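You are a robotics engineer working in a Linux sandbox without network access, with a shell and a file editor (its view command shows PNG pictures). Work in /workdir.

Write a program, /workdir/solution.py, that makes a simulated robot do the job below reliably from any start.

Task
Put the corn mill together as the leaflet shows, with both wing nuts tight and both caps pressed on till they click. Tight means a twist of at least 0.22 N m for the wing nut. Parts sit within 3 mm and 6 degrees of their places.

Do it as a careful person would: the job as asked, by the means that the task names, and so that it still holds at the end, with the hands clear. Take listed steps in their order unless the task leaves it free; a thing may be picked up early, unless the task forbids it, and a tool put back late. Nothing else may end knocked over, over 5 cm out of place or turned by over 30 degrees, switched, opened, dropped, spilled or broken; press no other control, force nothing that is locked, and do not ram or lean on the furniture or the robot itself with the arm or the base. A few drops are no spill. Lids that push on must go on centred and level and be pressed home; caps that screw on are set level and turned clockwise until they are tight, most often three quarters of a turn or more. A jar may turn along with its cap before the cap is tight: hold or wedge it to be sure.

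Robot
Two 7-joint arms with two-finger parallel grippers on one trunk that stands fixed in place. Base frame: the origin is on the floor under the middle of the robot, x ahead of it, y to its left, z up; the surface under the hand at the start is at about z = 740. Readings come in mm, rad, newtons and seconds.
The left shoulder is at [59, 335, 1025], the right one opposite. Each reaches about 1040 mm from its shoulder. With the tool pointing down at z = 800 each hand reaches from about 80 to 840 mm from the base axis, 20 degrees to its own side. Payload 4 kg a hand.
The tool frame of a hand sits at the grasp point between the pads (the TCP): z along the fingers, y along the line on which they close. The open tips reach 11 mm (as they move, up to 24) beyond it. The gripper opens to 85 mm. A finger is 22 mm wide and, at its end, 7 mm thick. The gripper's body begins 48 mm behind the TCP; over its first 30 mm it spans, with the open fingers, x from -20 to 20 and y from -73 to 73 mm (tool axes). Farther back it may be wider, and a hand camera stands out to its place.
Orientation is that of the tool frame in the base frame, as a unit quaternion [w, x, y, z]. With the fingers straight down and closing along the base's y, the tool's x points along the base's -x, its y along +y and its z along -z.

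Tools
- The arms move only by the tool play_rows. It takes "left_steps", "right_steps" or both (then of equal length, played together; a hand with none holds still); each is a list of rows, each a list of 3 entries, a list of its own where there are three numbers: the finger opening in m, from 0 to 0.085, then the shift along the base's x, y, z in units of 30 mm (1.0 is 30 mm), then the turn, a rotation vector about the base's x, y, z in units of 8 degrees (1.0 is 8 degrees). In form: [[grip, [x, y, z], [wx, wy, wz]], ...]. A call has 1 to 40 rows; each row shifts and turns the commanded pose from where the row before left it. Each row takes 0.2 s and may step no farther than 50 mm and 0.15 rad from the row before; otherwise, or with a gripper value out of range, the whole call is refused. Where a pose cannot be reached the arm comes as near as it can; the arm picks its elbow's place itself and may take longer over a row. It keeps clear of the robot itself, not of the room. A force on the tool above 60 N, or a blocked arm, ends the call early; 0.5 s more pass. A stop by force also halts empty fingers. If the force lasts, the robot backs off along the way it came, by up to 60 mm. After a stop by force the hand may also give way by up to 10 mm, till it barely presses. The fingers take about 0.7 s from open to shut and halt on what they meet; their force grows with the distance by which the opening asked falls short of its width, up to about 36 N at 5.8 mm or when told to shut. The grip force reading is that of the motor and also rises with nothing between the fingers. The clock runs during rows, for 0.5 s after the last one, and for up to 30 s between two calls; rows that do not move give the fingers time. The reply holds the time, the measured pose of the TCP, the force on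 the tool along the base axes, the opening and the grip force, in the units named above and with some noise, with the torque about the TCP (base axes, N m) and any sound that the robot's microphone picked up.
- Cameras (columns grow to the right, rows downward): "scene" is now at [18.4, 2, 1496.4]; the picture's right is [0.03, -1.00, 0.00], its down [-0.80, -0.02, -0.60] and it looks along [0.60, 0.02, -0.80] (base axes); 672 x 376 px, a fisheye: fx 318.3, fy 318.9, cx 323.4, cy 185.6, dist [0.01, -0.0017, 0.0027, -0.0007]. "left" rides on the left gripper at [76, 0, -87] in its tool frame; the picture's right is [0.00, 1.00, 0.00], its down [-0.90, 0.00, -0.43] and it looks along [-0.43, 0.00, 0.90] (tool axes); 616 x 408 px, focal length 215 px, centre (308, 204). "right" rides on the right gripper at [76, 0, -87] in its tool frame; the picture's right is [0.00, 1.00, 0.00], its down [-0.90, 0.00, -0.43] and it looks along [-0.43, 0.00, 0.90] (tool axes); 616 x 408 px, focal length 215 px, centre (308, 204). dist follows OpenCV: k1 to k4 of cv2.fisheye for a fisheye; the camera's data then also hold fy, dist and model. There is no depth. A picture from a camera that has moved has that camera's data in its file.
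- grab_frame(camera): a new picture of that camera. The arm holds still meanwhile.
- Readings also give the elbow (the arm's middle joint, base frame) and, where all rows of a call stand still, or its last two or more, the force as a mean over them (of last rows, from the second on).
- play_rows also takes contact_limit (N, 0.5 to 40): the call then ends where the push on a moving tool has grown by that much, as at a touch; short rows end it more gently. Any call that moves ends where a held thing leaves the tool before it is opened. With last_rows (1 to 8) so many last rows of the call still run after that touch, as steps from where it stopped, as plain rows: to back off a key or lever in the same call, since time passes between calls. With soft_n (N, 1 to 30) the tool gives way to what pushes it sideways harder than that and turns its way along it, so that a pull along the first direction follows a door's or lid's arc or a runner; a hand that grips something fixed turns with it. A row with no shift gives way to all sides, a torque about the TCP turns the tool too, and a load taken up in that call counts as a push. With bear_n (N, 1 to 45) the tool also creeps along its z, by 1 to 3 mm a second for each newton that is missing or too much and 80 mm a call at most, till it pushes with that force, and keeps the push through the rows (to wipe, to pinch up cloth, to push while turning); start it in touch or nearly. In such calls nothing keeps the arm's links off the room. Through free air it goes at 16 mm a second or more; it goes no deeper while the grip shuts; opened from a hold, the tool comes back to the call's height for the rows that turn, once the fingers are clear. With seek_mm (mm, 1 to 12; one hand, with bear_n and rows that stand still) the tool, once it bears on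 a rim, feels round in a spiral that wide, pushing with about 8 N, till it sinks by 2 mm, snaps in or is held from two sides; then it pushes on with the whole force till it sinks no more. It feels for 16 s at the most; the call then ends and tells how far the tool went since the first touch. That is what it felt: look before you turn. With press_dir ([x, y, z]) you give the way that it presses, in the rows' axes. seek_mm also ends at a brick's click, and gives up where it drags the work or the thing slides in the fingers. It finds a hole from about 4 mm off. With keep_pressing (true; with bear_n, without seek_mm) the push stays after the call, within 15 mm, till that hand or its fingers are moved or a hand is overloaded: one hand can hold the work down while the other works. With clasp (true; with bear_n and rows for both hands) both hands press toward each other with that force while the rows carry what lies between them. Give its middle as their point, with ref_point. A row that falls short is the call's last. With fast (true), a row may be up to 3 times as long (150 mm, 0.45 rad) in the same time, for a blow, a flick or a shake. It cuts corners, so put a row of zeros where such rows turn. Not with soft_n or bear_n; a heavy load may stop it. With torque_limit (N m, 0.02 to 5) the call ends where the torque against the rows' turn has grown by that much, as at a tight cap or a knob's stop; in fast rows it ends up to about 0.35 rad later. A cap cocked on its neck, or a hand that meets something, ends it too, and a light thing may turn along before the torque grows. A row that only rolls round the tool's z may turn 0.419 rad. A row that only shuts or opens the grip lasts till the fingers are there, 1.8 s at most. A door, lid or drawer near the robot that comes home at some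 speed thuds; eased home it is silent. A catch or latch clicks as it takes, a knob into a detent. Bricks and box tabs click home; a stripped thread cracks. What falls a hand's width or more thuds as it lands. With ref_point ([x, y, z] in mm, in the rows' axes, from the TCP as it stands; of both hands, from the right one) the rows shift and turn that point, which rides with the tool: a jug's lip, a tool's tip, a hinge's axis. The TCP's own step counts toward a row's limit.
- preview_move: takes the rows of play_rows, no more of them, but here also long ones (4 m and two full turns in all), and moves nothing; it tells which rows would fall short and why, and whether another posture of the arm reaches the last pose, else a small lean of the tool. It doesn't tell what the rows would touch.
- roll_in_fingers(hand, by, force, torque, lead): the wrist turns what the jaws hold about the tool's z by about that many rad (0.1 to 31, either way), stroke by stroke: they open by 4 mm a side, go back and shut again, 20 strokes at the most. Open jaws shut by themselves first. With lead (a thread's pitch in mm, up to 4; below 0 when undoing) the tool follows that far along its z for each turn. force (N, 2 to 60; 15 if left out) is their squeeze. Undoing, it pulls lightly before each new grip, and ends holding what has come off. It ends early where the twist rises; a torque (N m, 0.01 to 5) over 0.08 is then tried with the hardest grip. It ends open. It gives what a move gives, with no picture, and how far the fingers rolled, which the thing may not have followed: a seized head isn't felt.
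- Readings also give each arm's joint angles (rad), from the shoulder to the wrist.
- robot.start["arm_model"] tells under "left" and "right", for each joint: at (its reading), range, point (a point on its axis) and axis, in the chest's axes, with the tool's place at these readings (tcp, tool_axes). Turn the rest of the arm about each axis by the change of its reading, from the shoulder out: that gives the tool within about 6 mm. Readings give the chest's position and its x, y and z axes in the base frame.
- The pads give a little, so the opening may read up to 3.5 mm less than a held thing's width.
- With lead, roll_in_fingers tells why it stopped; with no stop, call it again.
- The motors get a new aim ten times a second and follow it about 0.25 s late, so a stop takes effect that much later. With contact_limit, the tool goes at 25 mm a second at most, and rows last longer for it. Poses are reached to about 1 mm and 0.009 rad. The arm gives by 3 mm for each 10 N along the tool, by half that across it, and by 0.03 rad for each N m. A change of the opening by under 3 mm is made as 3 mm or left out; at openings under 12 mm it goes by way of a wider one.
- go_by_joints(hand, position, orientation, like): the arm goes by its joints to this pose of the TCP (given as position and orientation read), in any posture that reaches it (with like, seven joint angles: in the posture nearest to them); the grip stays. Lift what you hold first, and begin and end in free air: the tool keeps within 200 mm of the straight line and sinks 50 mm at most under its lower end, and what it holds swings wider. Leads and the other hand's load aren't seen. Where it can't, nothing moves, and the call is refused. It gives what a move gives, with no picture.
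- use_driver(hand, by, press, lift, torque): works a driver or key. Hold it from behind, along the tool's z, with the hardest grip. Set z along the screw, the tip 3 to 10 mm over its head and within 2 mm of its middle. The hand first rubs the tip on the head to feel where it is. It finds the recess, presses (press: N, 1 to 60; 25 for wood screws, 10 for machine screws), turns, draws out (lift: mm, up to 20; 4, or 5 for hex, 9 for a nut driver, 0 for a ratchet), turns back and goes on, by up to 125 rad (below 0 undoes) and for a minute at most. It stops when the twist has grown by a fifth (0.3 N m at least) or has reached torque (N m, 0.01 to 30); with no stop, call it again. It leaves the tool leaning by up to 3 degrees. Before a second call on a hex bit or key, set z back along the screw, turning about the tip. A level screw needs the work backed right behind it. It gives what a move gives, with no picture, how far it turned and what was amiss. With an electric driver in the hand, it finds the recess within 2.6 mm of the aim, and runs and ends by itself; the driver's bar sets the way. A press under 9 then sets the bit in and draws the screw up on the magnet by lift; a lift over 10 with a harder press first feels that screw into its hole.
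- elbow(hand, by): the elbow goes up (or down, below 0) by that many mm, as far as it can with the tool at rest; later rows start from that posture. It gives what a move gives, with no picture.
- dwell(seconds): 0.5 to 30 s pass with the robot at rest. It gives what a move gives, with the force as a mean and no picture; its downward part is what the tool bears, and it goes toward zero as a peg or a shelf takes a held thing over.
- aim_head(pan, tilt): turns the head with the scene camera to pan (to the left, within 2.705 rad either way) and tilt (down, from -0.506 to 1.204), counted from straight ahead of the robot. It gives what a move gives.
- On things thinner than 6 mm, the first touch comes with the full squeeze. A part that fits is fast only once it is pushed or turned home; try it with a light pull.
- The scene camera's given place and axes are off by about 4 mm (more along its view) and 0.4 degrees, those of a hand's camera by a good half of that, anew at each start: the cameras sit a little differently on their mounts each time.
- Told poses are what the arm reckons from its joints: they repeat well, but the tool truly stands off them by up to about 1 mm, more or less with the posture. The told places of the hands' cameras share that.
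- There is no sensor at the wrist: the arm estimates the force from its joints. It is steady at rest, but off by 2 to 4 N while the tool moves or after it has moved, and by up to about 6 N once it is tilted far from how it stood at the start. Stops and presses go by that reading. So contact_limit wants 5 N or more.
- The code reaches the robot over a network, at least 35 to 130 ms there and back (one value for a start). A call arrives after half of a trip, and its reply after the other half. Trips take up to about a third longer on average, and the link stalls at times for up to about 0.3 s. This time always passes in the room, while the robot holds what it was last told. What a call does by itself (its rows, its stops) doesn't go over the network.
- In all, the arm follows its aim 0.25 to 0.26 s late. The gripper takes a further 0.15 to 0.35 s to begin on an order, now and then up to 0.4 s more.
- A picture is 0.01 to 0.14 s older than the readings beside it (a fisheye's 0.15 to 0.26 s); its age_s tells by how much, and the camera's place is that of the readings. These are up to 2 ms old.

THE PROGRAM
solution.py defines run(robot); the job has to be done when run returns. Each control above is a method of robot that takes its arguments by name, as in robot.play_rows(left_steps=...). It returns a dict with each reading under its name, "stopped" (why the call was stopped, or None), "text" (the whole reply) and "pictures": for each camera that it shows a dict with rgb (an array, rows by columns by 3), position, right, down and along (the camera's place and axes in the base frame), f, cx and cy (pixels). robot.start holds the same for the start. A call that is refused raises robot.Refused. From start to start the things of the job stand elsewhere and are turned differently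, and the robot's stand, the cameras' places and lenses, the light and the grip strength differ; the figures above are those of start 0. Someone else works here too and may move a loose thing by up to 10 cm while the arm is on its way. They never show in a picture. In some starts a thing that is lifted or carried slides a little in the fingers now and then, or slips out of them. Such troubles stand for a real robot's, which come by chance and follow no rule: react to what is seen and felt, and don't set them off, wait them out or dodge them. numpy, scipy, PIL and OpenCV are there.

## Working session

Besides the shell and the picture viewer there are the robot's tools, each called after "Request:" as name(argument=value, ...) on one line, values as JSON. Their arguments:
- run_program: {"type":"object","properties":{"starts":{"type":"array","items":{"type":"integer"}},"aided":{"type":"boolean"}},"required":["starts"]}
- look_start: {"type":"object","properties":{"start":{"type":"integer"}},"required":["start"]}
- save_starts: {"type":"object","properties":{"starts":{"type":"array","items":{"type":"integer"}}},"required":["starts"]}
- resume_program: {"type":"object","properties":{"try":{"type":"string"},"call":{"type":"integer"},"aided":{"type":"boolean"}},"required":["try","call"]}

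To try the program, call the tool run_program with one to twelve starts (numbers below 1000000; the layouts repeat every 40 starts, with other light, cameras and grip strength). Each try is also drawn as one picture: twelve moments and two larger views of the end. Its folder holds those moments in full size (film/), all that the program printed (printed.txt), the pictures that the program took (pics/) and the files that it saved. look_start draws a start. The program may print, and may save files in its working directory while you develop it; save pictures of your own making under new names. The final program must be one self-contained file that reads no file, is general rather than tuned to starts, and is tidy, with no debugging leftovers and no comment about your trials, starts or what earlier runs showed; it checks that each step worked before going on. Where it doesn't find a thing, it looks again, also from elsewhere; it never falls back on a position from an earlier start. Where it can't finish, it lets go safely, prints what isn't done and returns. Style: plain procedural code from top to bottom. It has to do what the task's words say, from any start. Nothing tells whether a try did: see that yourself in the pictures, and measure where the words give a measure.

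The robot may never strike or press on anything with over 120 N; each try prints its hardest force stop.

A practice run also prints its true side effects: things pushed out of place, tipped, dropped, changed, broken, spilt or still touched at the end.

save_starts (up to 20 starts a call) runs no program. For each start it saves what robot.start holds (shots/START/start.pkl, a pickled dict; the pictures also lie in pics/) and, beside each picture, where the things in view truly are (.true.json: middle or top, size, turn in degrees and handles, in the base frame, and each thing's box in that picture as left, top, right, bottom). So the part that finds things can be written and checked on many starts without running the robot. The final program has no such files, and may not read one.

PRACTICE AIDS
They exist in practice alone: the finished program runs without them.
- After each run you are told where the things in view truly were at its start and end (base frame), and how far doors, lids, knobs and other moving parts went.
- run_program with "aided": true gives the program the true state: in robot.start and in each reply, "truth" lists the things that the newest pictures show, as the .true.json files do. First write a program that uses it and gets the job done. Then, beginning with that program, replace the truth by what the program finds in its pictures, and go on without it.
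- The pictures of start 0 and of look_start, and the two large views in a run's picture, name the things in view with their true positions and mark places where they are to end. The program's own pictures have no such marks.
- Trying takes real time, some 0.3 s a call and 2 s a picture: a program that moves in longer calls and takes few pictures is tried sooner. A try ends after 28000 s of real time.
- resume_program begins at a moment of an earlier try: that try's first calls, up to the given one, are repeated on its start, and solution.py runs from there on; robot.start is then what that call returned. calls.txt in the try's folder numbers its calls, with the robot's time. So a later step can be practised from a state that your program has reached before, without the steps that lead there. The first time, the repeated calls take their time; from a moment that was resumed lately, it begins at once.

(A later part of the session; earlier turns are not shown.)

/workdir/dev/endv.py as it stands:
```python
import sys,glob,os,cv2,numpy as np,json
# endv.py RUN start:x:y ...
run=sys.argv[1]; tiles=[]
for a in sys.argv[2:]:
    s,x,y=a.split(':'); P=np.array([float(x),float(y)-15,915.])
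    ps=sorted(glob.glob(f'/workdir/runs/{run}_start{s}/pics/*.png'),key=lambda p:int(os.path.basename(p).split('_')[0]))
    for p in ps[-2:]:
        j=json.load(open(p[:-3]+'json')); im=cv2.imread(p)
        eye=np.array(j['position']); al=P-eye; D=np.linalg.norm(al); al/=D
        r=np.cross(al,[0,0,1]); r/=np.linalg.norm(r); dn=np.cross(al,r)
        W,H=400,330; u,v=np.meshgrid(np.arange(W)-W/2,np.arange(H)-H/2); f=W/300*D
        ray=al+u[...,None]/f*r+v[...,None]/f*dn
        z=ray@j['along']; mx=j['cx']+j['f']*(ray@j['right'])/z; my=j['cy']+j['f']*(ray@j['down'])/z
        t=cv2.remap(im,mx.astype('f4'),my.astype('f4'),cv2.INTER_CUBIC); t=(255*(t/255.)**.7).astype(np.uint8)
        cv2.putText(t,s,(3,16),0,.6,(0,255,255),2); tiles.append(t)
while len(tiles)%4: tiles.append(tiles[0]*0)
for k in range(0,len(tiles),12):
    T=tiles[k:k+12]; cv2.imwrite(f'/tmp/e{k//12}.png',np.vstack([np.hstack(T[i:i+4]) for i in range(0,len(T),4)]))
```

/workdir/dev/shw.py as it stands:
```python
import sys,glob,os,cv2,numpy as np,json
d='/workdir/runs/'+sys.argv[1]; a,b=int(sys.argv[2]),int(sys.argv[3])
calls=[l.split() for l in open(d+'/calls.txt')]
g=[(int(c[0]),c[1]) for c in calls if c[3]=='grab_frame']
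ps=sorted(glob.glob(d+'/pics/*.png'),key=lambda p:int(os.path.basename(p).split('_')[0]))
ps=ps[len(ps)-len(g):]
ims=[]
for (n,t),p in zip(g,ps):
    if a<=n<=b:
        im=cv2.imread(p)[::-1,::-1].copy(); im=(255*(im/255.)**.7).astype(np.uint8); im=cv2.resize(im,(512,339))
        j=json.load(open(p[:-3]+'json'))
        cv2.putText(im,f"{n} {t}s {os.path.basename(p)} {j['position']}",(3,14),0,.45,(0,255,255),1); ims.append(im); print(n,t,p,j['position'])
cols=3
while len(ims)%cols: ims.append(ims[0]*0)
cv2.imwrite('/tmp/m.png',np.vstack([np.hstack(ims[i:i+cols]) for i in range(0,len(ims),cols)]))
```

Request:
run_program(starts=[3012,3020,3029,3030,3035,3036,3037,3022,3032,3028,3003,3018])

```text
start 3012: the program ran to its end; ended at 1439 s after 749 calls; force stops 0; side effects: none; picture: runs/058_start3012/film.png
truly, at the start (base frame, mm): corn mill base middle [499.0, -9.0, 832.0], turned -92.0 degrees; masa pan middle [543.0, 362.0, 768.0], turned -31.0 degrees; furrowed bed stone middle [529.0, 182.0, 769.0], turned -9.0 degrees; bronze bush middle [392.0, 79.0, 760.0], turned -92.0 degrees; bronze bush middle [390.0, 29.0, 760.0], turned -92.0 degrees; steel spindle middle [544.0, -181.0, 822.0], turned -92.0 degrees; runner stone middle [366.0, 412.0, 769.0], turned -106.0 degrees; feed worm middle [385.0, -42.0, 765.0], turned -72.0 degrees; corn hopper middle [385.0, 184.0, 780.0], turned -92.0 degrees; spacer tube middle [542.0, -241.0, 811.0], turned -92.0 degrees; spacer tube middle [540.0, -296.0, 811.0], turned -92.0 degrees; bridge bar middle [329.0, -24.0, 762.0], turned -92.0 degrees; washer middle [323.0, -204.0, 758.0], turned -92.0 degrees; washer middle [321.0, -254.0, 758.0], turned -92.0 degrees; crank arm middle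 [455.0, -276.0, 788.0], turned -104.0 degrees; wooden crank grip middle [405.0, -389.0, 772.0], turned -105.0 degrees
truly, at the end (base frame, mm): corn mill base middle [499.0, -9.0, 832.0], turned -92.0 degrees; masa pan middle [500.0, -11.0, 784.0], turned -76.0 degrees; furrowed bed stone middle [499.0, -9.0, 793.0], turned 0.0 degrees; bronze bush middle [499.0, -9.0, 896.0], turned -93.0 degrees; runner stone middle [499.0, -9.0, 817.0], turned 177.0 degrees; feed worm middle [499.0, -9.0, 852.0], turned -88.0 degrees; corn hopper middle [499.0, -10.0, 852.0], turned -132.0 degrees; spacer tube middle [503.0, 88.0, 827.0], turned -79.0 degrees; spacer tube middle [496.0, -107.0, 827.0], turned -94.0 degrees; bridge bar middle [499.0, -9.0, 893.0], turned -92.0 degrees; crank arm middle [498.0, -27.0, 947.0], turned -93.0 degrees; wooden crank grip middle [494.0, -99.0, 953.0], turned -123.0 degrees; wing nut middle [503.0, 89.0, 909.0], turned 169.0 degrees; wing nut middle [496.0, -107.0, 909.0], turned 166.0 degrees; black spindle cap middle [499.0, -9.0, 941.0], turned -31.0 degrees; blue grip cap middle [494.0, -100.0, 984.0], turned -177.0 degrees
The mill is together, both wing nuts are tight and both caps have clicked.

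start 3020: the program ran to its end; ended at 1474 s after 691 calls; force stops 0; side effects: none; picture: runs/058_start3020/film.png
truly, at the start (base frame, mm): corn mill base middle [706.0, 89.0, 832.0], turned -96.0 degrees; masa pan middle [812.0, 462.0, 768.0], turned 171.0 degrees; furrowed bed stone middle [764.0, 281.0, 769.0], turned -96.0 degrees; bronze bush middle [627.0, 203.0, 760.0], turned -57.0 degrees; bronze bush middle [600.0, 135.0, 760.0], turned -96.0 degrees; steel spindle middle [738.0, -85.0, 822.0], turned -96.0 degrees; runner stone middle [604.0, 510.0, 769.0], turned 107.0 degrees; feed worm middle [595.0, 80.0, 765.0], turned -96.0 degrees; corn hopper middle [606.0, 290.0, 780.0], turned -96.0 degrees; spacer tube middle [732.0, -145.0, 811.0], turned -96.0 degrees; spacer tube middle [727.0, -200.0, 811.0], turned -96.0 degrees; bridge bar middle [535.0, 86.0, 762.0], turned -96.0 degrees; washer middle [517.0, -93.0, 758.0], turned -96.0 degrees; washer middle [511.0, -142.0, 758.0], turned -96.0 degrees; crank arm middle [650.0, -160.0, 788.0], turned -96.0 degrees; wooden crank grip middle [524.0, -277.0, 772.0], turned 126.0 degrees
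truly, at the end (base frame, mm): corn mill base middle [706.0, 89.0, 832.0], turned -96.0 degrees; masa pan middle [707.0, 88.0, 784.0], turned 172.0 degrees; furrowed bed stone middle [706.0, 89.0, 793.0], turned -99.0 degrees; bronze bush middle [706.0, 89.0, 810.0], turned -69.0 degrees; bronze bush middle [706.0, 88.0, 896.0], turned -112.0 degrees; runner stone middle [706.0, 89.0, 817.0], turned 176.0 degrees; feed worm middle [706.0, 88.0, 852.0], turned -91.0 degrees; corn hopper middle [706.0, 89.0, 852.0], turned -113.0 degrees; spacer tube middle [717.0, 187.0, 827.0], turned -97.0 degrees; spacer tube middle [696.0, -9.0, 827.0], turned -97.0 degrees; bridge bar middle [706.0, 88.0, 893.0], turned -96.0 degrees; crank arm middle [704.0, 71.0, 947.0], turned -94.0 degrees; wooden crank grip middle [699.0, -1.0, 953.0], turned 167.0 degrees; wing nut middle [716.0, 186.0, 909.0], turned 112.0 degrees; wing nut middle [696.0, -9.0, 909.0], turned 13.0 degrees; black spindle cap middle [706.0, 89.0, 941.0], turned 150.0 degrees
The mill is together, both wing nuts are tight and both caps have clicked.

start 3029: the program ran to its end; ended at 1430 s after 673 calls; force stops 0; side effects: none; picture: runs/058_start3029/film.png
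truly, at the start (base frame, mm): corn mill base middle [580.0, 95.0, 832.0], turned -90.0 degrees; masa pan middle [628.0, 467.0, 768.0], turned 20.0 degrees; furrowed bed stone middle [618.0, 292.0, 769.0], turned -90.0 degrees; bronze bush middle [470.0, 180.0, 760.0], turned -90.0 degrees; bronze bush middle [470.0, 130.0, 760.0], turned -90.0 degrees; steel spindle middle [630.0, -75.0, 822.0], turned -90.0 degrees; runner stone middle [430.0, 497.0, 769.0], turned -69.0 degrees; feed worm middle [470.0, 75.0, 765.0], turned -90.0 degrees; corn hopper middle [460.0, 285.0, 780.0], turned -90.0 degrees; spacer tube middle [630.0, -135.0, 811.0], turned -90.0 degrees; spacer tube middle [630.0, -190.0, 811.0], turned -90.0 degrees; bridge bar middle [410.0, 75.0, 762.0], turned -90.0 degrees; washer middle [410.0, -105.0, 758.0], turned -90.0 degrees; washer middle [410.0, -155.0, 758.0], turned -90.0 degrees; crank arm middle [562.0, -303.0, 788.0], turned 92.0 degrees; wooden crank grip middle [692.0, -304.0, 762.0], turned 96.0 degrees
truly, at the end (base frame, mm): corn mill base middle [580.0, 95.0, 832.0], turned -90.0 degrees; masa pan middle [580.0, 95.0, 784.0], turned -26.0 degrees; furrowed bed stone middle [580.0, 95.0, 793.0], turned -87.0 degrees; bronze bush middle [581.0, 95.0, 896.0], turned -59.0 degrees; runner stone middle [580.0, 96.0, 817.0], turned 0.0 degrees; feed worm middle [580.0, 96.0, 852.0], turned -45.0 degrees; corn hopper middle [581.0, 95.0, 852.0], turned -81.0 degrees; spacer tube middle [580.0, 194.0, 827.0], turned -90.0 degrees; spacer tube middle [580.0, -2.0, 827.0], turned -90.0 degrees; bridge bar middle [580.0, 96.0, 893.0], turned -90.0 degrees; crank arm middle [581.0, 77.0, 947.0], turned -89.0 degrees; wooden crank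 grip middle [582.0, 5.0, 953.0], turned 125.0 degrees; wing nut middle [580.0, 193.0, 909.0], turned 55.0 degrees; wing nut middle [580.0, -3.0, 909.0], turned -157.0 degrees; black spindle cap middle [580.0, 95.0, 941.0], turned -163.0 degrees
The mill is together, both wing nuts are tight and both caps have clicked.

start 3030: the program ran to its end; ended at 2206 s after 1025 calls; force stops 0; side effects: none; picture: runs/058_start3030/film.png
truly, at the start (base frame, mm): corn mill base middle [547.0, 77.0, 832.0], turned -86.0 degrees; masa pan middle [554.0, 435.0, 768.0], turned -81.0 degrees; furrowed bed stone middle [570.0, 276.0, 769.0], turned -86.0 degrees; bronze bush middle [431.0, 153.0, 760.0], turned -86.0 degrees; bronze bush middle [434.0, 104.0, 760.0], turned -86.0 degrees; steel spindle middle [609.0, -89.0, 822.0], turned -86.0 degrees; runner stone middle [344.0, 430.0, 769.0], turned -158.0 degrees; feed worm middle [438.0, 49.0, 765.0], turned -86.0 degrees; corn hopper middle [413.0, 257.0, 780.0], turned -86.0 degrees; spacer tube middle [613.0, -149.0, 811.0], turned -86.0 degrees; spacer tube middle [617.0, -204.0, 811.0], turned -86.0 degrees; bridge bar middle [379.0, 44.0, 762.0], turned -86.0 degrees; washer middle [392.0, -135.0, 758.0], turned -86.0 degrees; washer middle [395.0, -185.0, 758.0], turned -86.0 degrees; crank arm middle [535.0, -178.0, 788.0], turned -86.0 degrees; wooden crank grip middle [576.0, -320.0, 772.0], turned -37.0 degrees
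truly, at the end (base frame, mm): corn mill base middle [547.0, 77.0, 832.0], turned -86.0 degrees; masa pan middle [547.0, 77.0, 784.0], turned -65.0 degrees; furrowed bed stone middle [547.0, 77.0, 793.0], turned -83.0 degrees; bronze bush middle [546.0, 77.0, 896.0], turned -85.0 degrees; runner stone middle [546.0, 77.0, 817.0], turned -85.0 degrees; feed worm middle [547.0, 77.0, 852.0], turned -116.0 degrees; corn hopper middle [547.0, 78.0, 852.0], turned -129.0 degrees; spacer tube middle [540.0, 175.0, 827.0], turned -87.0 degrees; spacer tube middle [553.0, -21.0, 827.0], turned -87.0 degrees; bridge bar middle [547.0, 77.0, 893.0], turned -86.0 degrees; crank arm middle [548.0, 59.0, 948.0], turned -85.0 degrees; wooden crank grip middle [554.0, -12.0, 953.0], turned -29.0 degrees; wing nut middle [540.0, 175.0, 909.0], turned -33.0 degrees; wing nut middle [554.0, -21.0, 909.0], turned 30.0 degrees; black spindle cap middle [546.0, 77.0, 940.0], turned 121.0 degrees
Trying again: the runner stone slipped out of the fingers.
Trying again: the wing nut slipped out of the fingers.
Trying again: the wing nut slipped out of the fingers.
Trying again: the wing nut slipped out of the fingers.
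Trying again: the wing nut slipped out of the fingers.
Trying again: the crank slipped out of the fingers.
Trying again: the crank slipped out of the fingers.
The mill is together, both wing nuts are tight and both caps have clicked.

start 3035: the program ran to its end; ended at 1447 s after 708 calls; force stops 0; side effects: none; picture: runs/058_start3035/film.png
truly, at the start (base frame, mm): corn mill base middle [522.0, 164.0, 832.0], turned -84.0 degrees; masa pan middle [506.0, 566.0, 768.0], turned 175.0 degrees; furrowed bed stone middle [539.0, 364.0, 769.0], turned -84.0 degrees; bronze bush middle [411.0, 255.0, 760.0], turned 161.0 degrees; bronze bush middle [409.0, 187.0, 760.0], turned -84.0 degrees; steel spindle middle [590.0, 0.0, 822.0], turned -84.0 degrees; runner stone middle [319.0, 518.0, 769.0], turned 101.0 degrees; feed worm middle [415.0, 133.0, 765.0], turned -84.0 degrees; corn hopper middle [383.0, 340.0, 780.0], turned -84.0 degrees; spacer tube middle [596.0, -59.0, 811.0], turned -84.0 degrees; spacer tube middle [602.0, -114.0, 811.0], turned -84.0 degrees; bridge bar middle [355.0, 126.0, 762.0], turned -84.0 degrees; washer middle [374.0, -53.0, 758.0], turned -84.0 degrees; washer middle [379.0, -102.0, 758.0], turned -84.0 degrees; crank arm middle [566.0, -276.0, 788.0], turned -126.0 degrees; wooden crank grip middle [497.0, -148.0, 772.0], turned 180.0 degrees
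truly, at the end (base frame, mm): corn mill base middle [522.0, 164.0, 832.0], turned -84.0 degrees; masa pan middle [523.0, 164.0, 784.0], turned 175.0 degrees; furrowed bed stone middle [522.0, 164.0, 793.0], turned -81.0 degrees; bronze bush middle [522.0, 165.0, 810.0], turned 159.0 degrees; bronze bush middle [522.0, 164.0, 896.0], turned -53.0 degrees; runner stone middle [522.0, 164.0, 817.0], turned -173.0 degrees; feed worm middle [522.0, 165.0, 852.0], turned -84.0 degrees; corn hopper middle [521.0, 164.0, 852.0], turned -85.0 degrees; spacer tube middle [512.0, 262.0, 827.0], turned -98.0 degrees; spacer tube middle [532.0, 67.0, 827.0], turned -83.0 degrees; bridge bar middle [522.0, 164.0, 893.0], turned -84.0 degrees; crank arm middle [523.0, 146.0, 948.0], turned -84.0 degrees; wooden crank grip middle [531.0, 75.0, 953.0], turned -174.0 degrees; wing nut middle [533.0, 67.0, 909.0], turned 34.0 degrees; wing nut middle [512.0, 262.0, 909.0], turned -147.0 degrees; black spindle cap middle [522.0, 164.0, 940.0], turned -86.0 degrees
Trying again: the pan slipped out of the fingers.
Trying again: the runner stone slipped out of the fingers.
The mill is together, both wing nuts are tight and both caps have clicked.

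start 3036: the program ran to its end; ended at 1516 s after 717 calls; force stops 0; side effects: none; picture: runs/058_start3036/film.png
truly, at the start (base frame, mm): corn mill base middle [614.0, 72.0, 832.0], turned -88.0 degrees; masa pan middle [621.0, 459.0, 768.0], turned -138.0 degrees; furrowed bed stone middle [618.0, 282.0, 769.0], turned -92.0 degrees; bronze bush middle [517.0, 166.0, 760.0], turned -37.0 degrees; bronze bush middle [503.0, 104.0, 760.0], turned -88.0 degrees; steel spindle middle [669.0, -96.0, 822.0], turned -88.0 degrees; runner stone middle [415.0, 417.0, 769.0], turned 178.0 degrees; feed worm middle [504.0, 49.0, 765.0], turned -88.0 degrees; corn hopper middle [488.0, 258.0, 780.0], turned -88.0 degrees; spacer tube middle [671.0, -156.0, 811.0], turned -88.0 degrees; spacer tube middle [672.0, -211.0, 811.0], turned -88.0 degrees; bridge bar middle [444.0, 47.0, 762.0], turned -88.0 degrees; washer middle [450.0, -133.0, 758.0], turned -88.0 degrees; washer middle [451.0, -183.0, 758.0], turned -88.0 degrees; crank arm middle [591.0, -182.0, 788.0], turned -88.0 degrees; wooden crank grip middle [638.0, -306.0, 772.0], turned 15.0 degrees
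truly, at the end (base frame, mm): corn mill base middle [614.0, 72.0, 832.0], turned -88.0 degrees; masa pan middle [615.0, 72.0, 784.0], turned -135.0 degrees; furrowed bed stone middle [614.0, 73.0, 793.0], turned -90.0 degrees; bronze bush middle [614.0, 72.0, 896.0], turned -74.0 degrees; runner stone middle [614.0, 73.0, 817.0], turned 92.0 degrees; feed worm middle [614.0, 73.0, 852.0], turned -73.0 degrees; corn hopper middle [613.0, 72.0, 852.0], turned -104.0 degrees; spacer tube middle [617.0, -26.0, 827.0], turned -87.0 degrees; spacer tube middle [611.0, 170.0, 827.0], turned -107.0 degrees; bridge bar middle [614.0, 73.0, 893.0], turned -88.0 degrees; crank arm middle [615.0, 54.0, 947.0], turned -88.0 degrees; wooden crank grip middle [618.0, -18.0, 953.0], turned 2.0 degrees; wing nut middle [611.0, 170.0, 909.0], turned -147.0 degrees; wing nut middle [616.0, -26.0, 909.0], turned -107.0 degrees; black spindle cap middle [614.0, 72.0, 941.0], turned -10.0 degrees; blue grip cap middle [618.0, -18.0, 984.0], turned 20.0 degrees
The mill is together, both wing nuts are tight and both caps have clicked.

start 3037: the program ran to its end; ended at 1455 s after 708 calls; force stops 0; side effects: none; picture: runs/058_start3037/film.png
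truly, at the start (base frame, mm): corn mill base middle [586.0, 141.0, 832.0], turned -92.0 degrees; masa pan middle [629.0, 514.0, 768.0], turned -166.0 degrees; furrowed bed stone middle [632.0, 337.0, 769.0], turned -92.0 degrees; bronze bush middle [479.0, 231.0, 760.0], turned -92.0 degrees; bronze bush middle [477.0, 181.0, 760.0], turned -92.0 degrees; steel spindle middle [629.0, -31.0, 822.0], turned -92.0 degrees; runner stone middle [433.0, 528.0, 769.0], turned 103.0 degrees; feed worm middle [491.0, 106.0, 765.0], turned 54.0 degrees; corn hopper middle [474.0, 336.0, 780.0], turned -92.0 degrees; spacer tube middle [626.0, -91.0, 811.0], turned -92.0 degrees; spacer tube middle [624.0, -146.0, 811.0], turned -92.0 degrees; bridge bar middle [415.0, 128.0, 762.0], turned -92.0 degrees; washer middle [408.0, -51.0, 758.0], turned -92.0 degrees; washer middle [405.0, -101.0, 758.0], turned -92.0 degrees; crank arm middle [388.0, -287.0, 788.0], turned -162.0 degrees; wooden crank grip middle [656.0, -200.0, 772.0], turned -132.0 degrees
truly, at the end (base frame, mm): corn mill base middle [586.0, 142.0, 832.0], turned -92.0 degrees; masa pan middle [587.0, 142.0, 784.0], turned -166.0 degrees; furrowed bed stone middle [586.0, 142.0, 793.0], turned -90.0 degrees; bronze bush middle [586.0, 142.0, 810.0], turned -74.0 degrees; bronze bush middle [586.0, 142.0, 896.0], turned -78.0 degrees; runner stone middle [586.0, 142.0, 817.0], turned 176.0 degrees; feed worm middle [586.0, 142.0, 852.0], turned 72.0 degrees; corn hopper middle [586.0, 143.0, 852.0], turned -98.0 degrees; spacer tube middle [590.0, 239.0, 827.0], turned -105.0 degrees; spacer tube middle [582.0, 44.0, 827.0], turned -95.0 degrees; bridge bar middle [587.0, 142.0, 893.0], turned -92.0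 degrees; crank arm middle [585.0, 124.0, 948.0], turned -93.0 degrees; wooden crank grip middle [582.0, 52.0, 953.0], turned -128.0 degrees; wing nut middle [582.0, 44.0, 909.0], turned 173.0 degrees; wing nut middle [590.0, 239.0, 909.0], turned 50.0 degrees; black spindle cap middle [586.0, 142.0, 940.0], turned -144.0 degrees
The mill is together, both wing nuts are tight and both caps have clicked.

start 3022: the program ran to its end; ended at 2172 s after 932 calls; force stops 0; side effects: none; picture: runs/058_start3022/film.png
truly, at the start (base frame, mm): corn mill base middle [567.0, 23.0, 832.0], turned -90.0 degrees; masa pan middle [551.0, 425.0, 768.0], turned -136.0 degrees; furrowed bed stone middle [547.0, 228.0, 769.0], turned 5.0 degrees; bronze bush middle [474.0, -7.0, 760.0], turned 41.0 degrees; bronze bush middle [457.0, 205.0, 760.0], turned -72.0 degrees; steel spindle middle [583.0, -159.0, 822.0], turned -90.0 degrees; runner stone middle [377.0, 342.0, 769.0], turned -90.0 degrees; feed worm middle [424.0, -8.0, 765.0], turned -90.0 degrees; corn hopper middle [330.0, 190.0, 780.0], turned -13.0 degrees; spacer tube middle [583.0, -219.0, 811.0], turned -90.0 degrees; spacer tube middle [583.0, -274.0, 811.0], turned -90.0 degrees; bridge bar middle [364.0, -8.0, 762.0], turned -90.0 degrees; washer middle [363.0, -188.0, 758.0], turned -90.0 degrees; washer middle [363.0, -238.0, 758.0], turned -90.0 degrees; crank arm middle [503.0, -241.0, 788.0], turned -90.0 degrees; wooden crank grip middle [439.0, -279.0, 772.0], turned 129.0 degrees
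truly, at the end (base frame, mm): corn mill base middle [567.0, 23.0, 832.0], turned -90.0 degrees; masa pan middle [567.0, 23.0, 784.0], turned -121.0 degrees; furrowed bed stone middle [567.0, 23.0, 793.0], turned 3.0 degrees; bronze bush middle [566.0, 23.0, 896.0], turned -75.0 degrees; runner stone middle [566.0, 23.0, 817.0], turned 0.0 degrees; feed worm middle [566.0, 24.0, 852.0], turned -135.0 degrees; corn hopper middle [566.0, 23.0, 852.0], turned -12.0 degrees; spacer tube middle [567.0, 121.0, 827.0], turned -119.0 degrees; spacer tube middle [566.0, -76.0, 827.0], turned -91.0 degrees; bridge bar middle [566.0, 23.0, 893.0], turned -90.0 degrees; crank arm middle [567.0, 6.0, 948.0], turned -90.0 degrees; wooden crank grip middle [567.0, -67.0, 954.0], turned 127.0 degrees; wing nut middle [567.0, 121.0, 909.0], turned -99.0 degrees; wing nut middle [567.0, -75.0, 909.0], turned -40.0 degrees; black spindle cap middle [566.0, 24.0, 940.0], turned -155.0 degrees
Trying again: the spindle is not on its seat.
Trying again: the spindle slipped out of the fingers.
Trying again: the spindle slipped out of the fingers.
The mill is together, both wing nuts are tight and both caps have clicked.

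start 3032: the program ran to its end; ended at 1809 s after 883 calls; force stops 0; side effects: none; picture: runs/058_start3032/film.png
truly, at the start (base frame, mm): corn mill base middle [465.0, 128.0, 832.0], turned -86.0 degrees; masa pan middle [525.0, 513.0, 768.0], turned 172.0 degrees; furrowed bed stone middle [489.0, 328.0, 769.0], turned -86.0 degrees; bronze bush middle [349.0, 206.0, 760.0], turned -86.0 degrees; bronze bush middle [353.0, 156.0, 760.0], turned -86.0 degrees; steel spindle middle [527.0, -38.0, 822.0], turned -86.0 degrees; runner stone middle [344.0, 512.0, 769.0], turned 69.0 degrees; feed worm middle [357.0, 101.0, 765.0], turned -86.0 degrees; corn hopper middle [332.0, 310.0, 780.0], turned -86.0 degrees; spacer tube middle [531.0, -98.0, 811.0], turned -86.0 degrees; spacer tube middle [535.0, -152.0, 811.0], turned -86.0 degrees; bridge bar middle [297.0, 97.0, 762.0], turned -86.0 degrees; washer middle [309.0, -83.0, 758.0], turned -86.0 degrees; washer middle [313.0, -133.0, 758.0], turned -86.0 degrees; crank arm middle [453.0, -126.0, 788.0], turned -86.0 degrees; wooden crank grip middle [625.0, -265.0, 752.0], turned -86.0 degrees
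truly, at the end (base frame, mm): corn mill base middle [465.0, 128.0, 832.0], turned -86.0 degrees; masa pan middle [465.0, 129.0, 784.0], turned 100.0 degrees; furrowed bed stone middle [465.0, 128.0, 793.0], turned -83.0 degrees; bronze bush middle [465.0, 129.0, 810.0], turned -65.0 degrees; bronze bush middle [465.0, 129.0, 896.0], turned -83.0 degrees; runner stone middle [465.0, 129.0, 817.0], turned 96.0 degrees; feed worm middle [465.0, 129.0, 852.0], turned -39.0 degrees; corn hopper middle [464.0, 129.0, 852.0], turned -89.0 degrees; spacer tube middle [458.0, 226.0, 827.0], turned -72.0 degrees; spacer tube middle [473.0, 30.0, 827.0], turned -86.0 degrees; bridge bar middle [465.0, 128.0, 893.0], turned -86.0 degrees; crank arm middle [466.0, 111.0, 948.0], turned -85.0 degrees; wooden crank grip middle [473.0, 40.0, 953.0], turned 46.0 degrees; wing nut middle [458.0, 226.0, 909.0], turned 56.0 degrees; wing nut middle [472.0, 31.0, 909.0], turned -30.0 degrees; black spindle cap middle [465.0, 129.0, 940.0], turned 52.0 degrees
The mill is together, both wing nuts are tight and both caps have clicked.

start 3028: the program ran to its end; ended at 1411 s after 679 calls; force stops 0; side effects: none; picture: runs/058_start3028/film.png
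truly, at the start (base frame, mm): corn mill base middle [566.0, 101.0, 832.0], turned -78.0 degrees; masa pan middle [578.0, 502.0, 768.0], turned 160.0 degrees; furrowed bed stone middle [611.0, 320.0, 769.0], turned 50.0 degrees; bronze bush middle [449.0, 200.0, 760.0], turned -93.0 degrees; bronze bush middle [447.0, 150.0, 760.0], turned -93.0 degrees; steel spindle middle [597.0, -62.0, 822.0], turned -93.0 degrees; runner stone middle [379.0, 485.0, 769.0], turned 72.0 degrees; feed worm middle [444.0, 95.0, 765.0], turned -93.0 degrees; corn hopper middle [404.0, 305.0, 780.0], turned 178.0 degrees; spacer tube middle [594.0, -122.0, 811.0], turned -93.0 degrees; spacer tube middle [592.0, -177.0, 811.0], turned -93.0 degrees; bridge bar middle [385.0, 98.0, 762.0], turned -93.0 degrees; washer middle [376.0, -82.0, 758.0], turned -93.0 degrees; washer middle [374.0, -132.0, 758.0], turned -93.0 degrees; crank arm middle [513.0, -141.0, 788.0], turned -93.0 degrees; wooden crank grip middle [463.0, -266.0, 772.0], turned -75.0 degrees
truly, at the end (base frame, mm): corn mill base middle [566.0, 102.0, 832.0], turned -78.0 degrees; masa pan middle [566.0, 101.0, 784.0], turned 160.0 degrees; furrowed bed stone middle [566.0, 102.0, 793.0], turned 105.0 degrees; bronze bush middle [566.0, 102.0, 896.0], turned -78.0 degrees; bronze bush middle [566.0, 102.0, 810.0], turned -96.0 degrees; runner stone middle [567.0, 102.0, 817.0], turned -79.0 degrees; feed worm middle [566.0, 102.0, 852.0], turned -111.0 degrees; corn hopper middle [567.0, 102.0, 852.0], turned 179.0 degrees; spacer tube middle [545.0, 198.0, 827.0], turned -90.0 degrees; spacer tube middle [587.0, 6.0, 827.0], turned -91.0 degrees; bridge bar middle [566.0, 102.0, 893.0], turned -77.0 degrees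; crank arm middle [570.0, 84.0, 948.0], turned -78.0 degrees; wooden crank grip middle [584.0, 13.0, 953.0], turned -109.0 degrees; wing nut middle [587.0, 6.0, 909.0], turned -144.0 degrees; wing nut middle [545.0, 197.0, 909.0], turned 98.0 degrees; black spindle cap middle [566.0, 102.0, 941.0], turned 23.0 degrees
The mill is together, both wing nuts are tight and both caps have clicked.

start 3003: the program ran to its end; ended at 1767 s after 830 calls; force stops 0; side effects: none; picture: runs/058_start3003/film.png
truly, at the start (base frame, mm): corn mill base middle [642.0, 62.0, 832.0], turned -89.0 degrees; masa pan middle [718.0, 419.0, 768.0], turned 76.0 degrees; furrowed bed stone middle [677.0, 260.0, 769.0], turned -89.0 degrees; bronze bush middle [541.0, 156.0, 760.0], turned -40.0 degrees; bronze bush middle [532.0, 96.0, 760.0], turned -89.0 degrees; steel spindle middle [695.0, -107.0, 822.0], turned -89.0 degrees; runner stone middle [458.0, 429.0, 769.0], turned 77.0 degrees; feed worm middle [533.0, 41.0, 765.0], turned -89.0 degrees; corn hopper middle [481.0, 285.0, 780.0], turned -94.0 degrees; spacer tube middle [696.0, -167.0, 811.0], turned -89.0 degrees; spacer tube middle [697.0, -222.0, 811.0], turned -89.0 degrees; bridge bar middle [473.0, 40.0, 762.0], turned -89.0 degrees; washer middle [476.0, -140.0, 758.0], turned -89.0 degrees; washer middle [476.0, -190.0, 758.0], turned -89.0 degrees; crank arm middle [617.0, -191.0, 788.0], turned -89.0 degrees; wooden crank grip middle [563.0, -307.0, 772.0], turned 81.0 degrees
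truly, at the end (base frame, mm): corn mill base middle [642.0, 62.0, 832.0], turned -89.0 degrees; masa pan middle [642.0, 62.0, 784.0], turned 74.0 degrees; furrowed bed stone middle [643.0, 62.0, 793.0], turned -86.0 degrees; bronze bush middle [642.0, 63.0, 810.0], turned -26.0 degrees; bronze bush middle [643.0, 62.0, 896.0], turned -74.0 degrees; runner stone middle [642.0, 63.0, 817.0], turned -84.0 degrees; feed worm middle [643.0, 62.0, 852.0], turned -74.0 degrees; corn hopper middle [643.0, 63.0, 852.0], turned -152.0 degrees; spacer tube middle [641.0, 161.0, 827.0], turned -104.0 degrees; spacer tube middle [644.0, -36.0, 827.0], turned -88.0 degrees; bridge bar middle [643.0, 62.0, 893.0], turned -89.0 degrees; crank arm middle [644.0, 43.0, 947.0], turned -88.0 degrees; wooden crank grip middle [646.0, -30.0, 952.0], turned 22.0 degrees; wing nut middle [644.0, -36.0, 909.0], turned -55.0 degrees; wing nut middle [641.0, 160.0, 909.0], turned -158.0 degrees; black spindle cap middle [644.0, 61.0, 940.0], turned 66.0 degrees
The mill is together, both wing nuts are tight and both caps have clicked.

start 3018: the program ran to its end; ended at 1408 s after 696 calls; force stops 0; side effects: none; picture: runs/058_start3018/film.png
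truly, at the start (base frame, mm): corn mill base middle [579.0, 61.0, 832.0], turned -87.0 degrees; masa pan middle [620.0, 465.0, 768.0], turned 64.0 degrees; furrowed bed stone middle [607.0, 259.0, 769.0], turned -87.0 degrees; bronze bush middle [465.0, 140.0, 760.0], turned -87.0 degrees; bronze bush middle [529.0, 233.0, 760.0], turned -9.0 degrees; steel spindle middle [637.0, -107.0, 822.0], turned -87.0 degrees; runner stone middle [407.0, 418.0, 769.0], turned 100.0 degrees; feed worm middle [489.0, 43.0, 765.0], turned -87.0 degrees; corn hopper middle [385.0, 250.0, 780.0], turned 85.0 degrees; spacer tube middle [640.0, -167.0, 811.0], turned -87.0 degrees; spacer tube middle [642.0, -222.0, 811.0], turned -87.0 degrees; bridge bar middle [410.0, 33.0, 762.0], turned -87.0 degrees; washer middle [418.0, -147.0, 758.0], turned -87.0 degrees; washer middle [421.0, -197.0, 758.0], turned -87.0 degrees; crank arm middle [567.0, -177.0, 788.0], turned -113.0 degrees; wooden crank grip middle [687.0, -293.0, 772.0], turned -114.0 degrees
truly, at the end (base frame, mm): corn mill base middle [579.0, 61.0, 832.0], turned -87.0 degrees; masa pan middle [579.0, 61.0, 784.0], turned 67.0 degrees; furrowed bed stone middle [579.0, 61.0, 793.0], turned -84.0 degrees; bronze bush middle [579.0, 61.0, 896.0], turned -72.0 degrees; bronze bush middle [579.0, 61.0, 810.0], turned -22.0 degrees; runner stone middle [579.0, 61.0, 817.0], turned 1.0 degrees; feed worm middle [579.0, 61.0, 852.0], turned -133.0 degrees; corn hopper middle [580.0, 61.0, 852.0], turned 49.0 degrees; spacer tube middle [583.0, -38.0, 827.0], turned -90.0 degrees; spacer tube middle [574.0, 159.0, 827.0], turned -130.0 degrees; bridge bar middle [578.0, 61.0, 893.0], turned 93.0 degrees; crank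 arm middle [579.0, 42.0, 947.0], turned -88.0 degrees; wooden crank grip middle [582.0, -30.0, 952.0], turned -117.0 degrees; wing nut middle [574.0, 159.0, 909.0], turned 147.0 degrees; wing nut middle [583.0, -37.0, 909.0], turned -63.0 degrees; black spindle cap middle [579.0, 60.0, 941.0], turned -133.0 degrees
The mill is together, both wing nuts are tight and both caps have clicked.
```

```bash
cd /workdir/dev; cp -r src src_058; cmp ../solution.py ../runs/058_start3018/solution.py && echo same_as_tested; grep -c "DBG\|open(\|truth\|pickle" ../solution.py; python3 endv.py 058 3012:499:-9 3020:706:89 3029:580:95 3030:547:77 3035:522:164 3036:614:72 3037:586:142 3022:567:23 3032:465:128 3028:566:102 3003:642:62 3018:579:61; python3 shw.py 058_start3022 105 175 | cut -c1-90
```

```text
same_as_tested
0
107 195.9 /workdir/runs/058_start3022/pics/130_left.png [604.1, 87.5, 922.1]
110 198.3 /workdir/runs/058_start3022/pics/133_left.png [604.0, 88.1, 946.7]
114 209.1 /workdir/runs/058_start3022/pics/138_right.png [433.7, -224.3, 1079.0]
116 211.2 /workdir/runs/058_start3022/pics/140_right.png [588.4, -232.9, 1018.3]
120 216.5 /workdir/runs/058_start3022/pics/145_right.png [590.3, -232.7, 974.6]
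123 222.2 /workdir/runs/058_start3022/pics/148_right.png [567.9, -51.9, 1064.4]
126 228.5 /workdir/runs/058_start3022/pics/152_right.png [568.3, -38.2, 1048.8]
129 231.2 /workdir/runs/058_start3022/pics/155_right.png [567.9, -39.2, 1073.7]
131 233.0 /workdir/runs/058_start3022/pics/157_right.png [487.7, -38.7, 1133.6]
133 234.9 /workdir/runs/058_start3022/pics/159_right.png [599.9, -71.3, 1133.7]
135 238.8 /workdir/runs/058_start3022/pics/161_right.png [636.3, 22.1, 1156.9]
137 242.7 /workdir/runs/058_start3022/pics/164_right.png [565.6, 92.0, 1157.0]
140 250.0 /workdir/runs/058_start3022/pics/167_right.png [566.9, -117.7, 1138.3]
143 289.2 /workdir/runs/058_start3022/pics/171_left.png [616.1, 32.8, 1057.9]
145 293.1 /workdir/runs/058_start3022/pics/173_left.png [576.7, -8.0, 1058.2]
148 300.4 /workdir/runs/058_start3022/pics/177_left.png [575.2, 73.2, 1058.3]
151 323.5 /workdir/runs/058_start3022/pics/181_right.png [643.9, 12.4, 1156.6]
154 328.9 /workdir/runs/058_start3022/pics/184_right.png [572.5, 81.7, 1156.8]
157 336.2 /workdir/runs/058_start3022/pics/188_right.png [574.4, -128.8, 1138.3]
160 374.6 /workdir/runs/058_start3022/pics/192_left.png [644.7, 201.2, 1155.2]
162 378.5 /workdir/runs/058_start3022/pics/194_left.png [575.8, 130.3, 1155.8]
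165 385.7 /workdir/runs/058_start3022/pics/197_left.png [572.7, 271.7, 1155.4]
168 424.7 /workdir/runs/058_start3022/pics/201_right.png [454.5, 12.5, 1157.2]
171 430.4 /workdir/runs/058_start3022/pics/204_right.png [383.0, 82.3, 1157.5]
174 437.7 /workdir/runs/058_start3022/pics/207_right.png [384.3, -58.2, 1157.4]
```

View /tmp/e0.png

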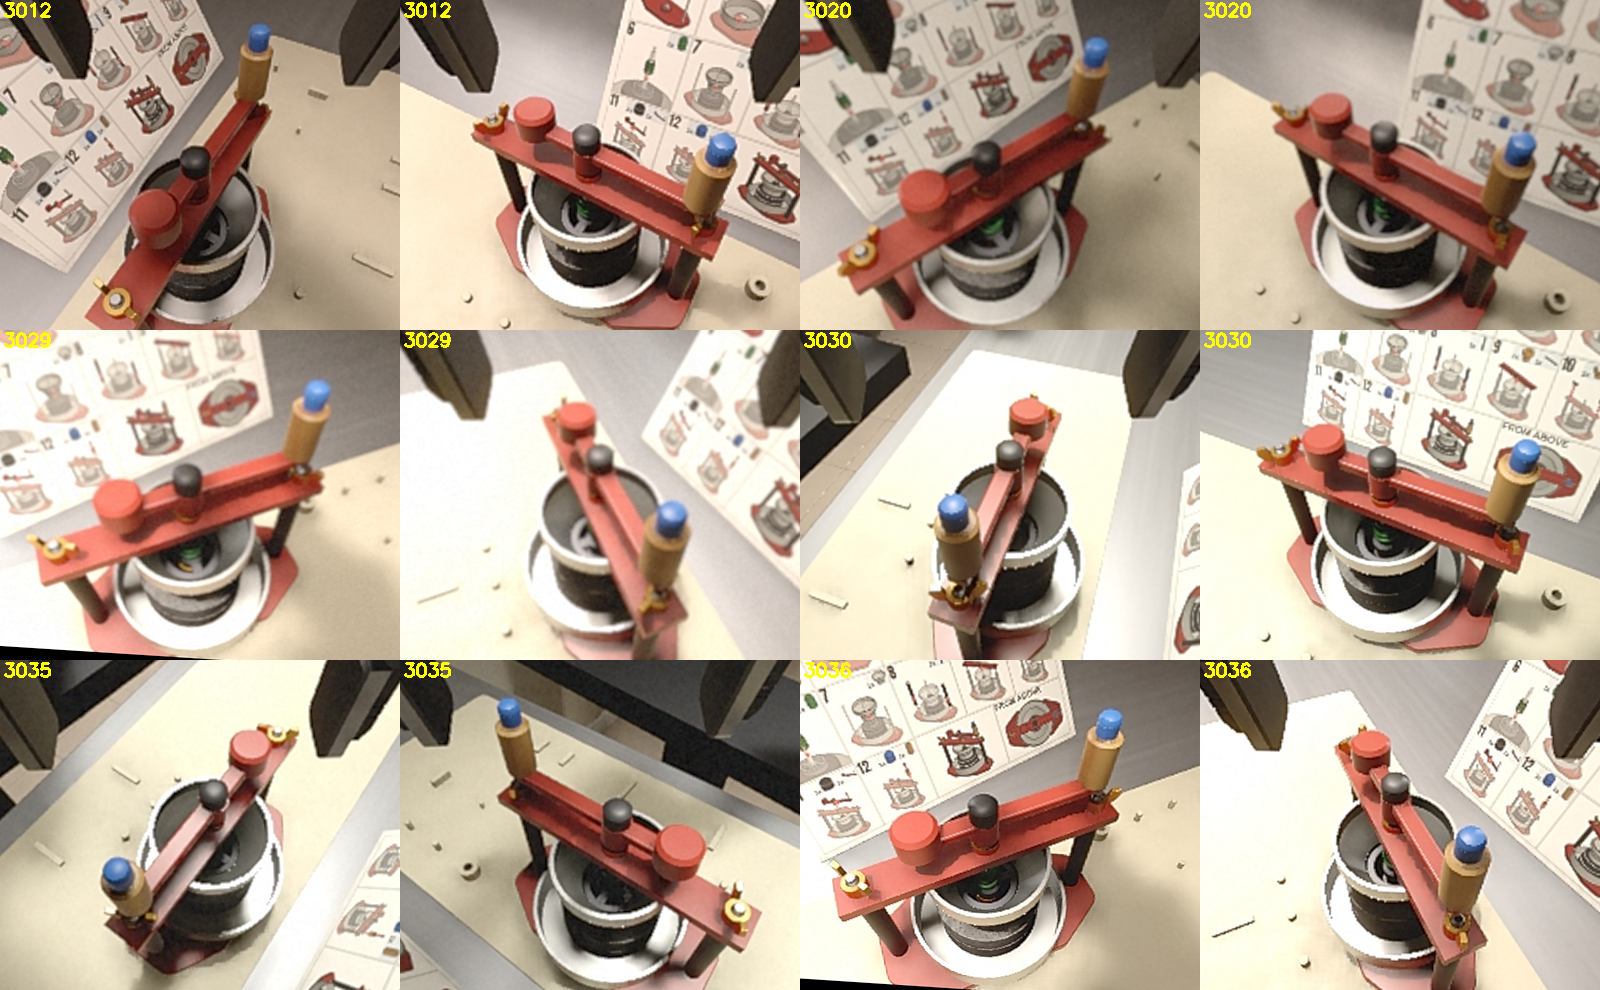

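View /tmp/e1.png

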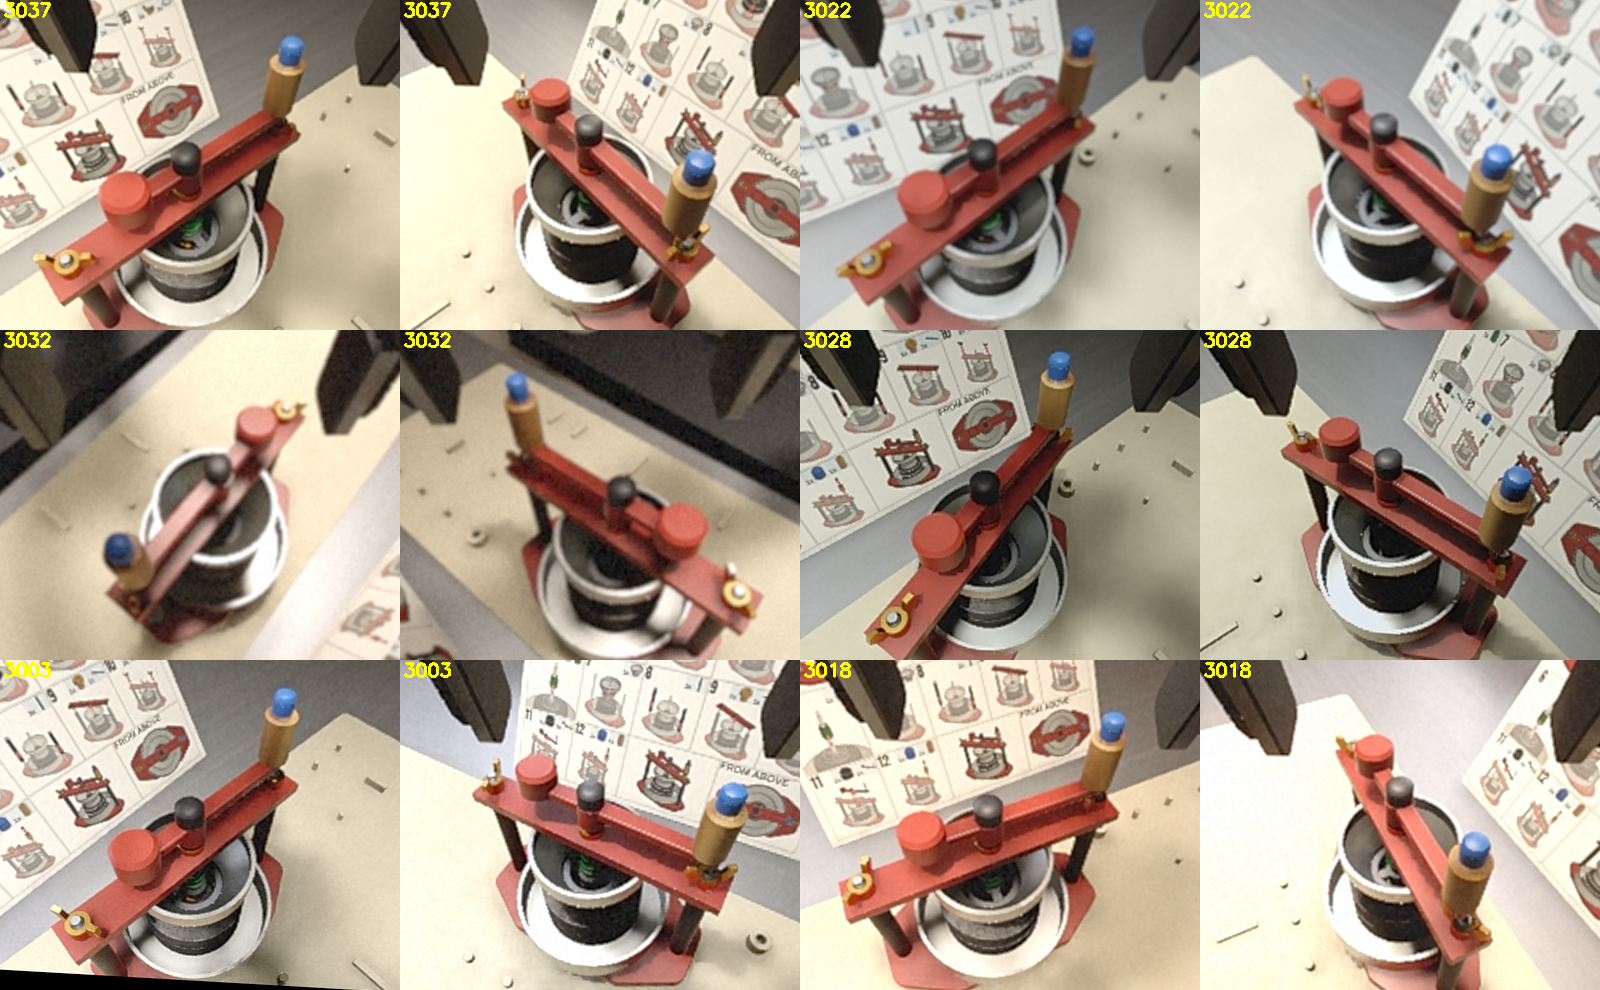

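```bash
cd /workdir/dev; python3 shw.py 058_start3022 120 133 | wc -l; grep -v "# DBG" src/80_fasten.py | awk '/^def screw_down/{p=1} /^def swing|^def clicks|^def easiest/{if(p&&n++)exit} p' | head -40
```

```text
6
def screw_down(job, nut):
    """Drives a nut by its wings, half a turn at a time, with the fingers as a loose fork."""
    hand, slant, middle = easiest_slant(job, apply(nut['pose'], 13 * UP))
    use_hand(job, hand)
    yaw = middle + wrap(yaw_of(nut['pose']) - middle, 180)
    fork = tool_pose(apply(nut['pose'], (27 + 0.35 * length(slant)) * UP), yaw)
    fork = turned(fork, slant, apply(nut['pose'], 13 * UP))
    if not travel(job, hand, shifted(fork, 22 * UP), WING_GAP):
        raise Trouble('the hand did not get over the wing nut')
    move(job, hand, fork, 4, contact_limit=9)
    left = yaw - middle + STROKE / 2
    for stroke in range(30):
        set_grip(job, hand, FORK_GAP)
        before, height = job['aims'][hand], nut['pose'][2, 3]
        if roll(job, hand, left, torque_limit=0.38):
            twist = tighten(job, hand)
            if twist > 0.28:
                set_grip(job, hand, WING_GAP)
                home = measure_nut(job, hand, nut) < NUT_HOME + 2.5 or stroke >= NUT_STROKES
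                rise(job, hand, 35)
                if home:
                    return
                raise Trouble('a wing nut binds before it is down')
            left -= (-turn_between(before, job['aims'][hand])[2] + 20) % 360 - 20
            if left > 3:
                continue
        else:
            left = 0
        set_grip(job, hand, WING_GAP)
        roll(job, hand, -STROKE)
        left += STROKE
        measure_nut(job, hand, nut)
        move(job, hand, shifted(job['aims'][hand], (nut['pose'][2, 3] - height) * UP))
    rise(job, hand, 35)
    raise Trouble('a wing nut does not get tight')


def swing_plan(job, turn):
    """The hand, and its poses, for leading the crank's counterweight through a turn."""
    crank = crank_group(job)[0]
```

View /tmp/m.png

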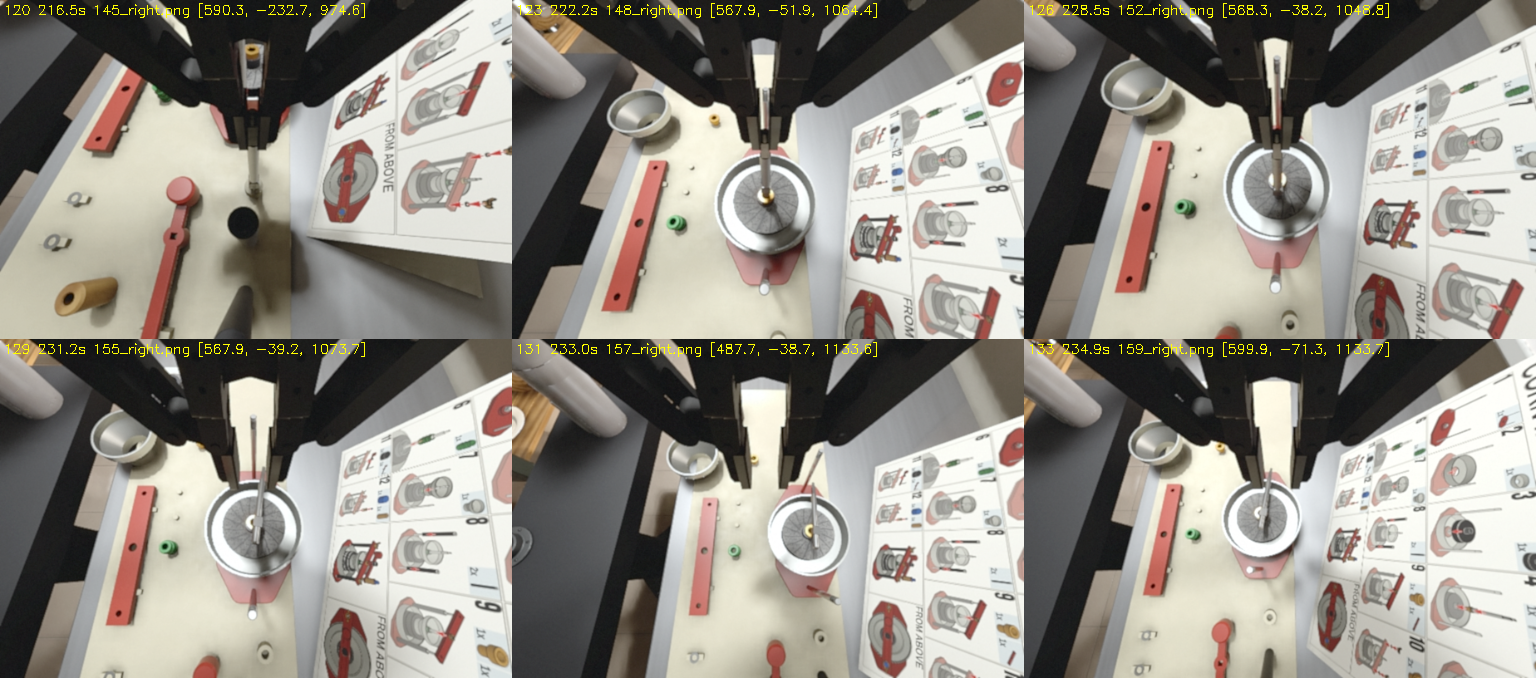

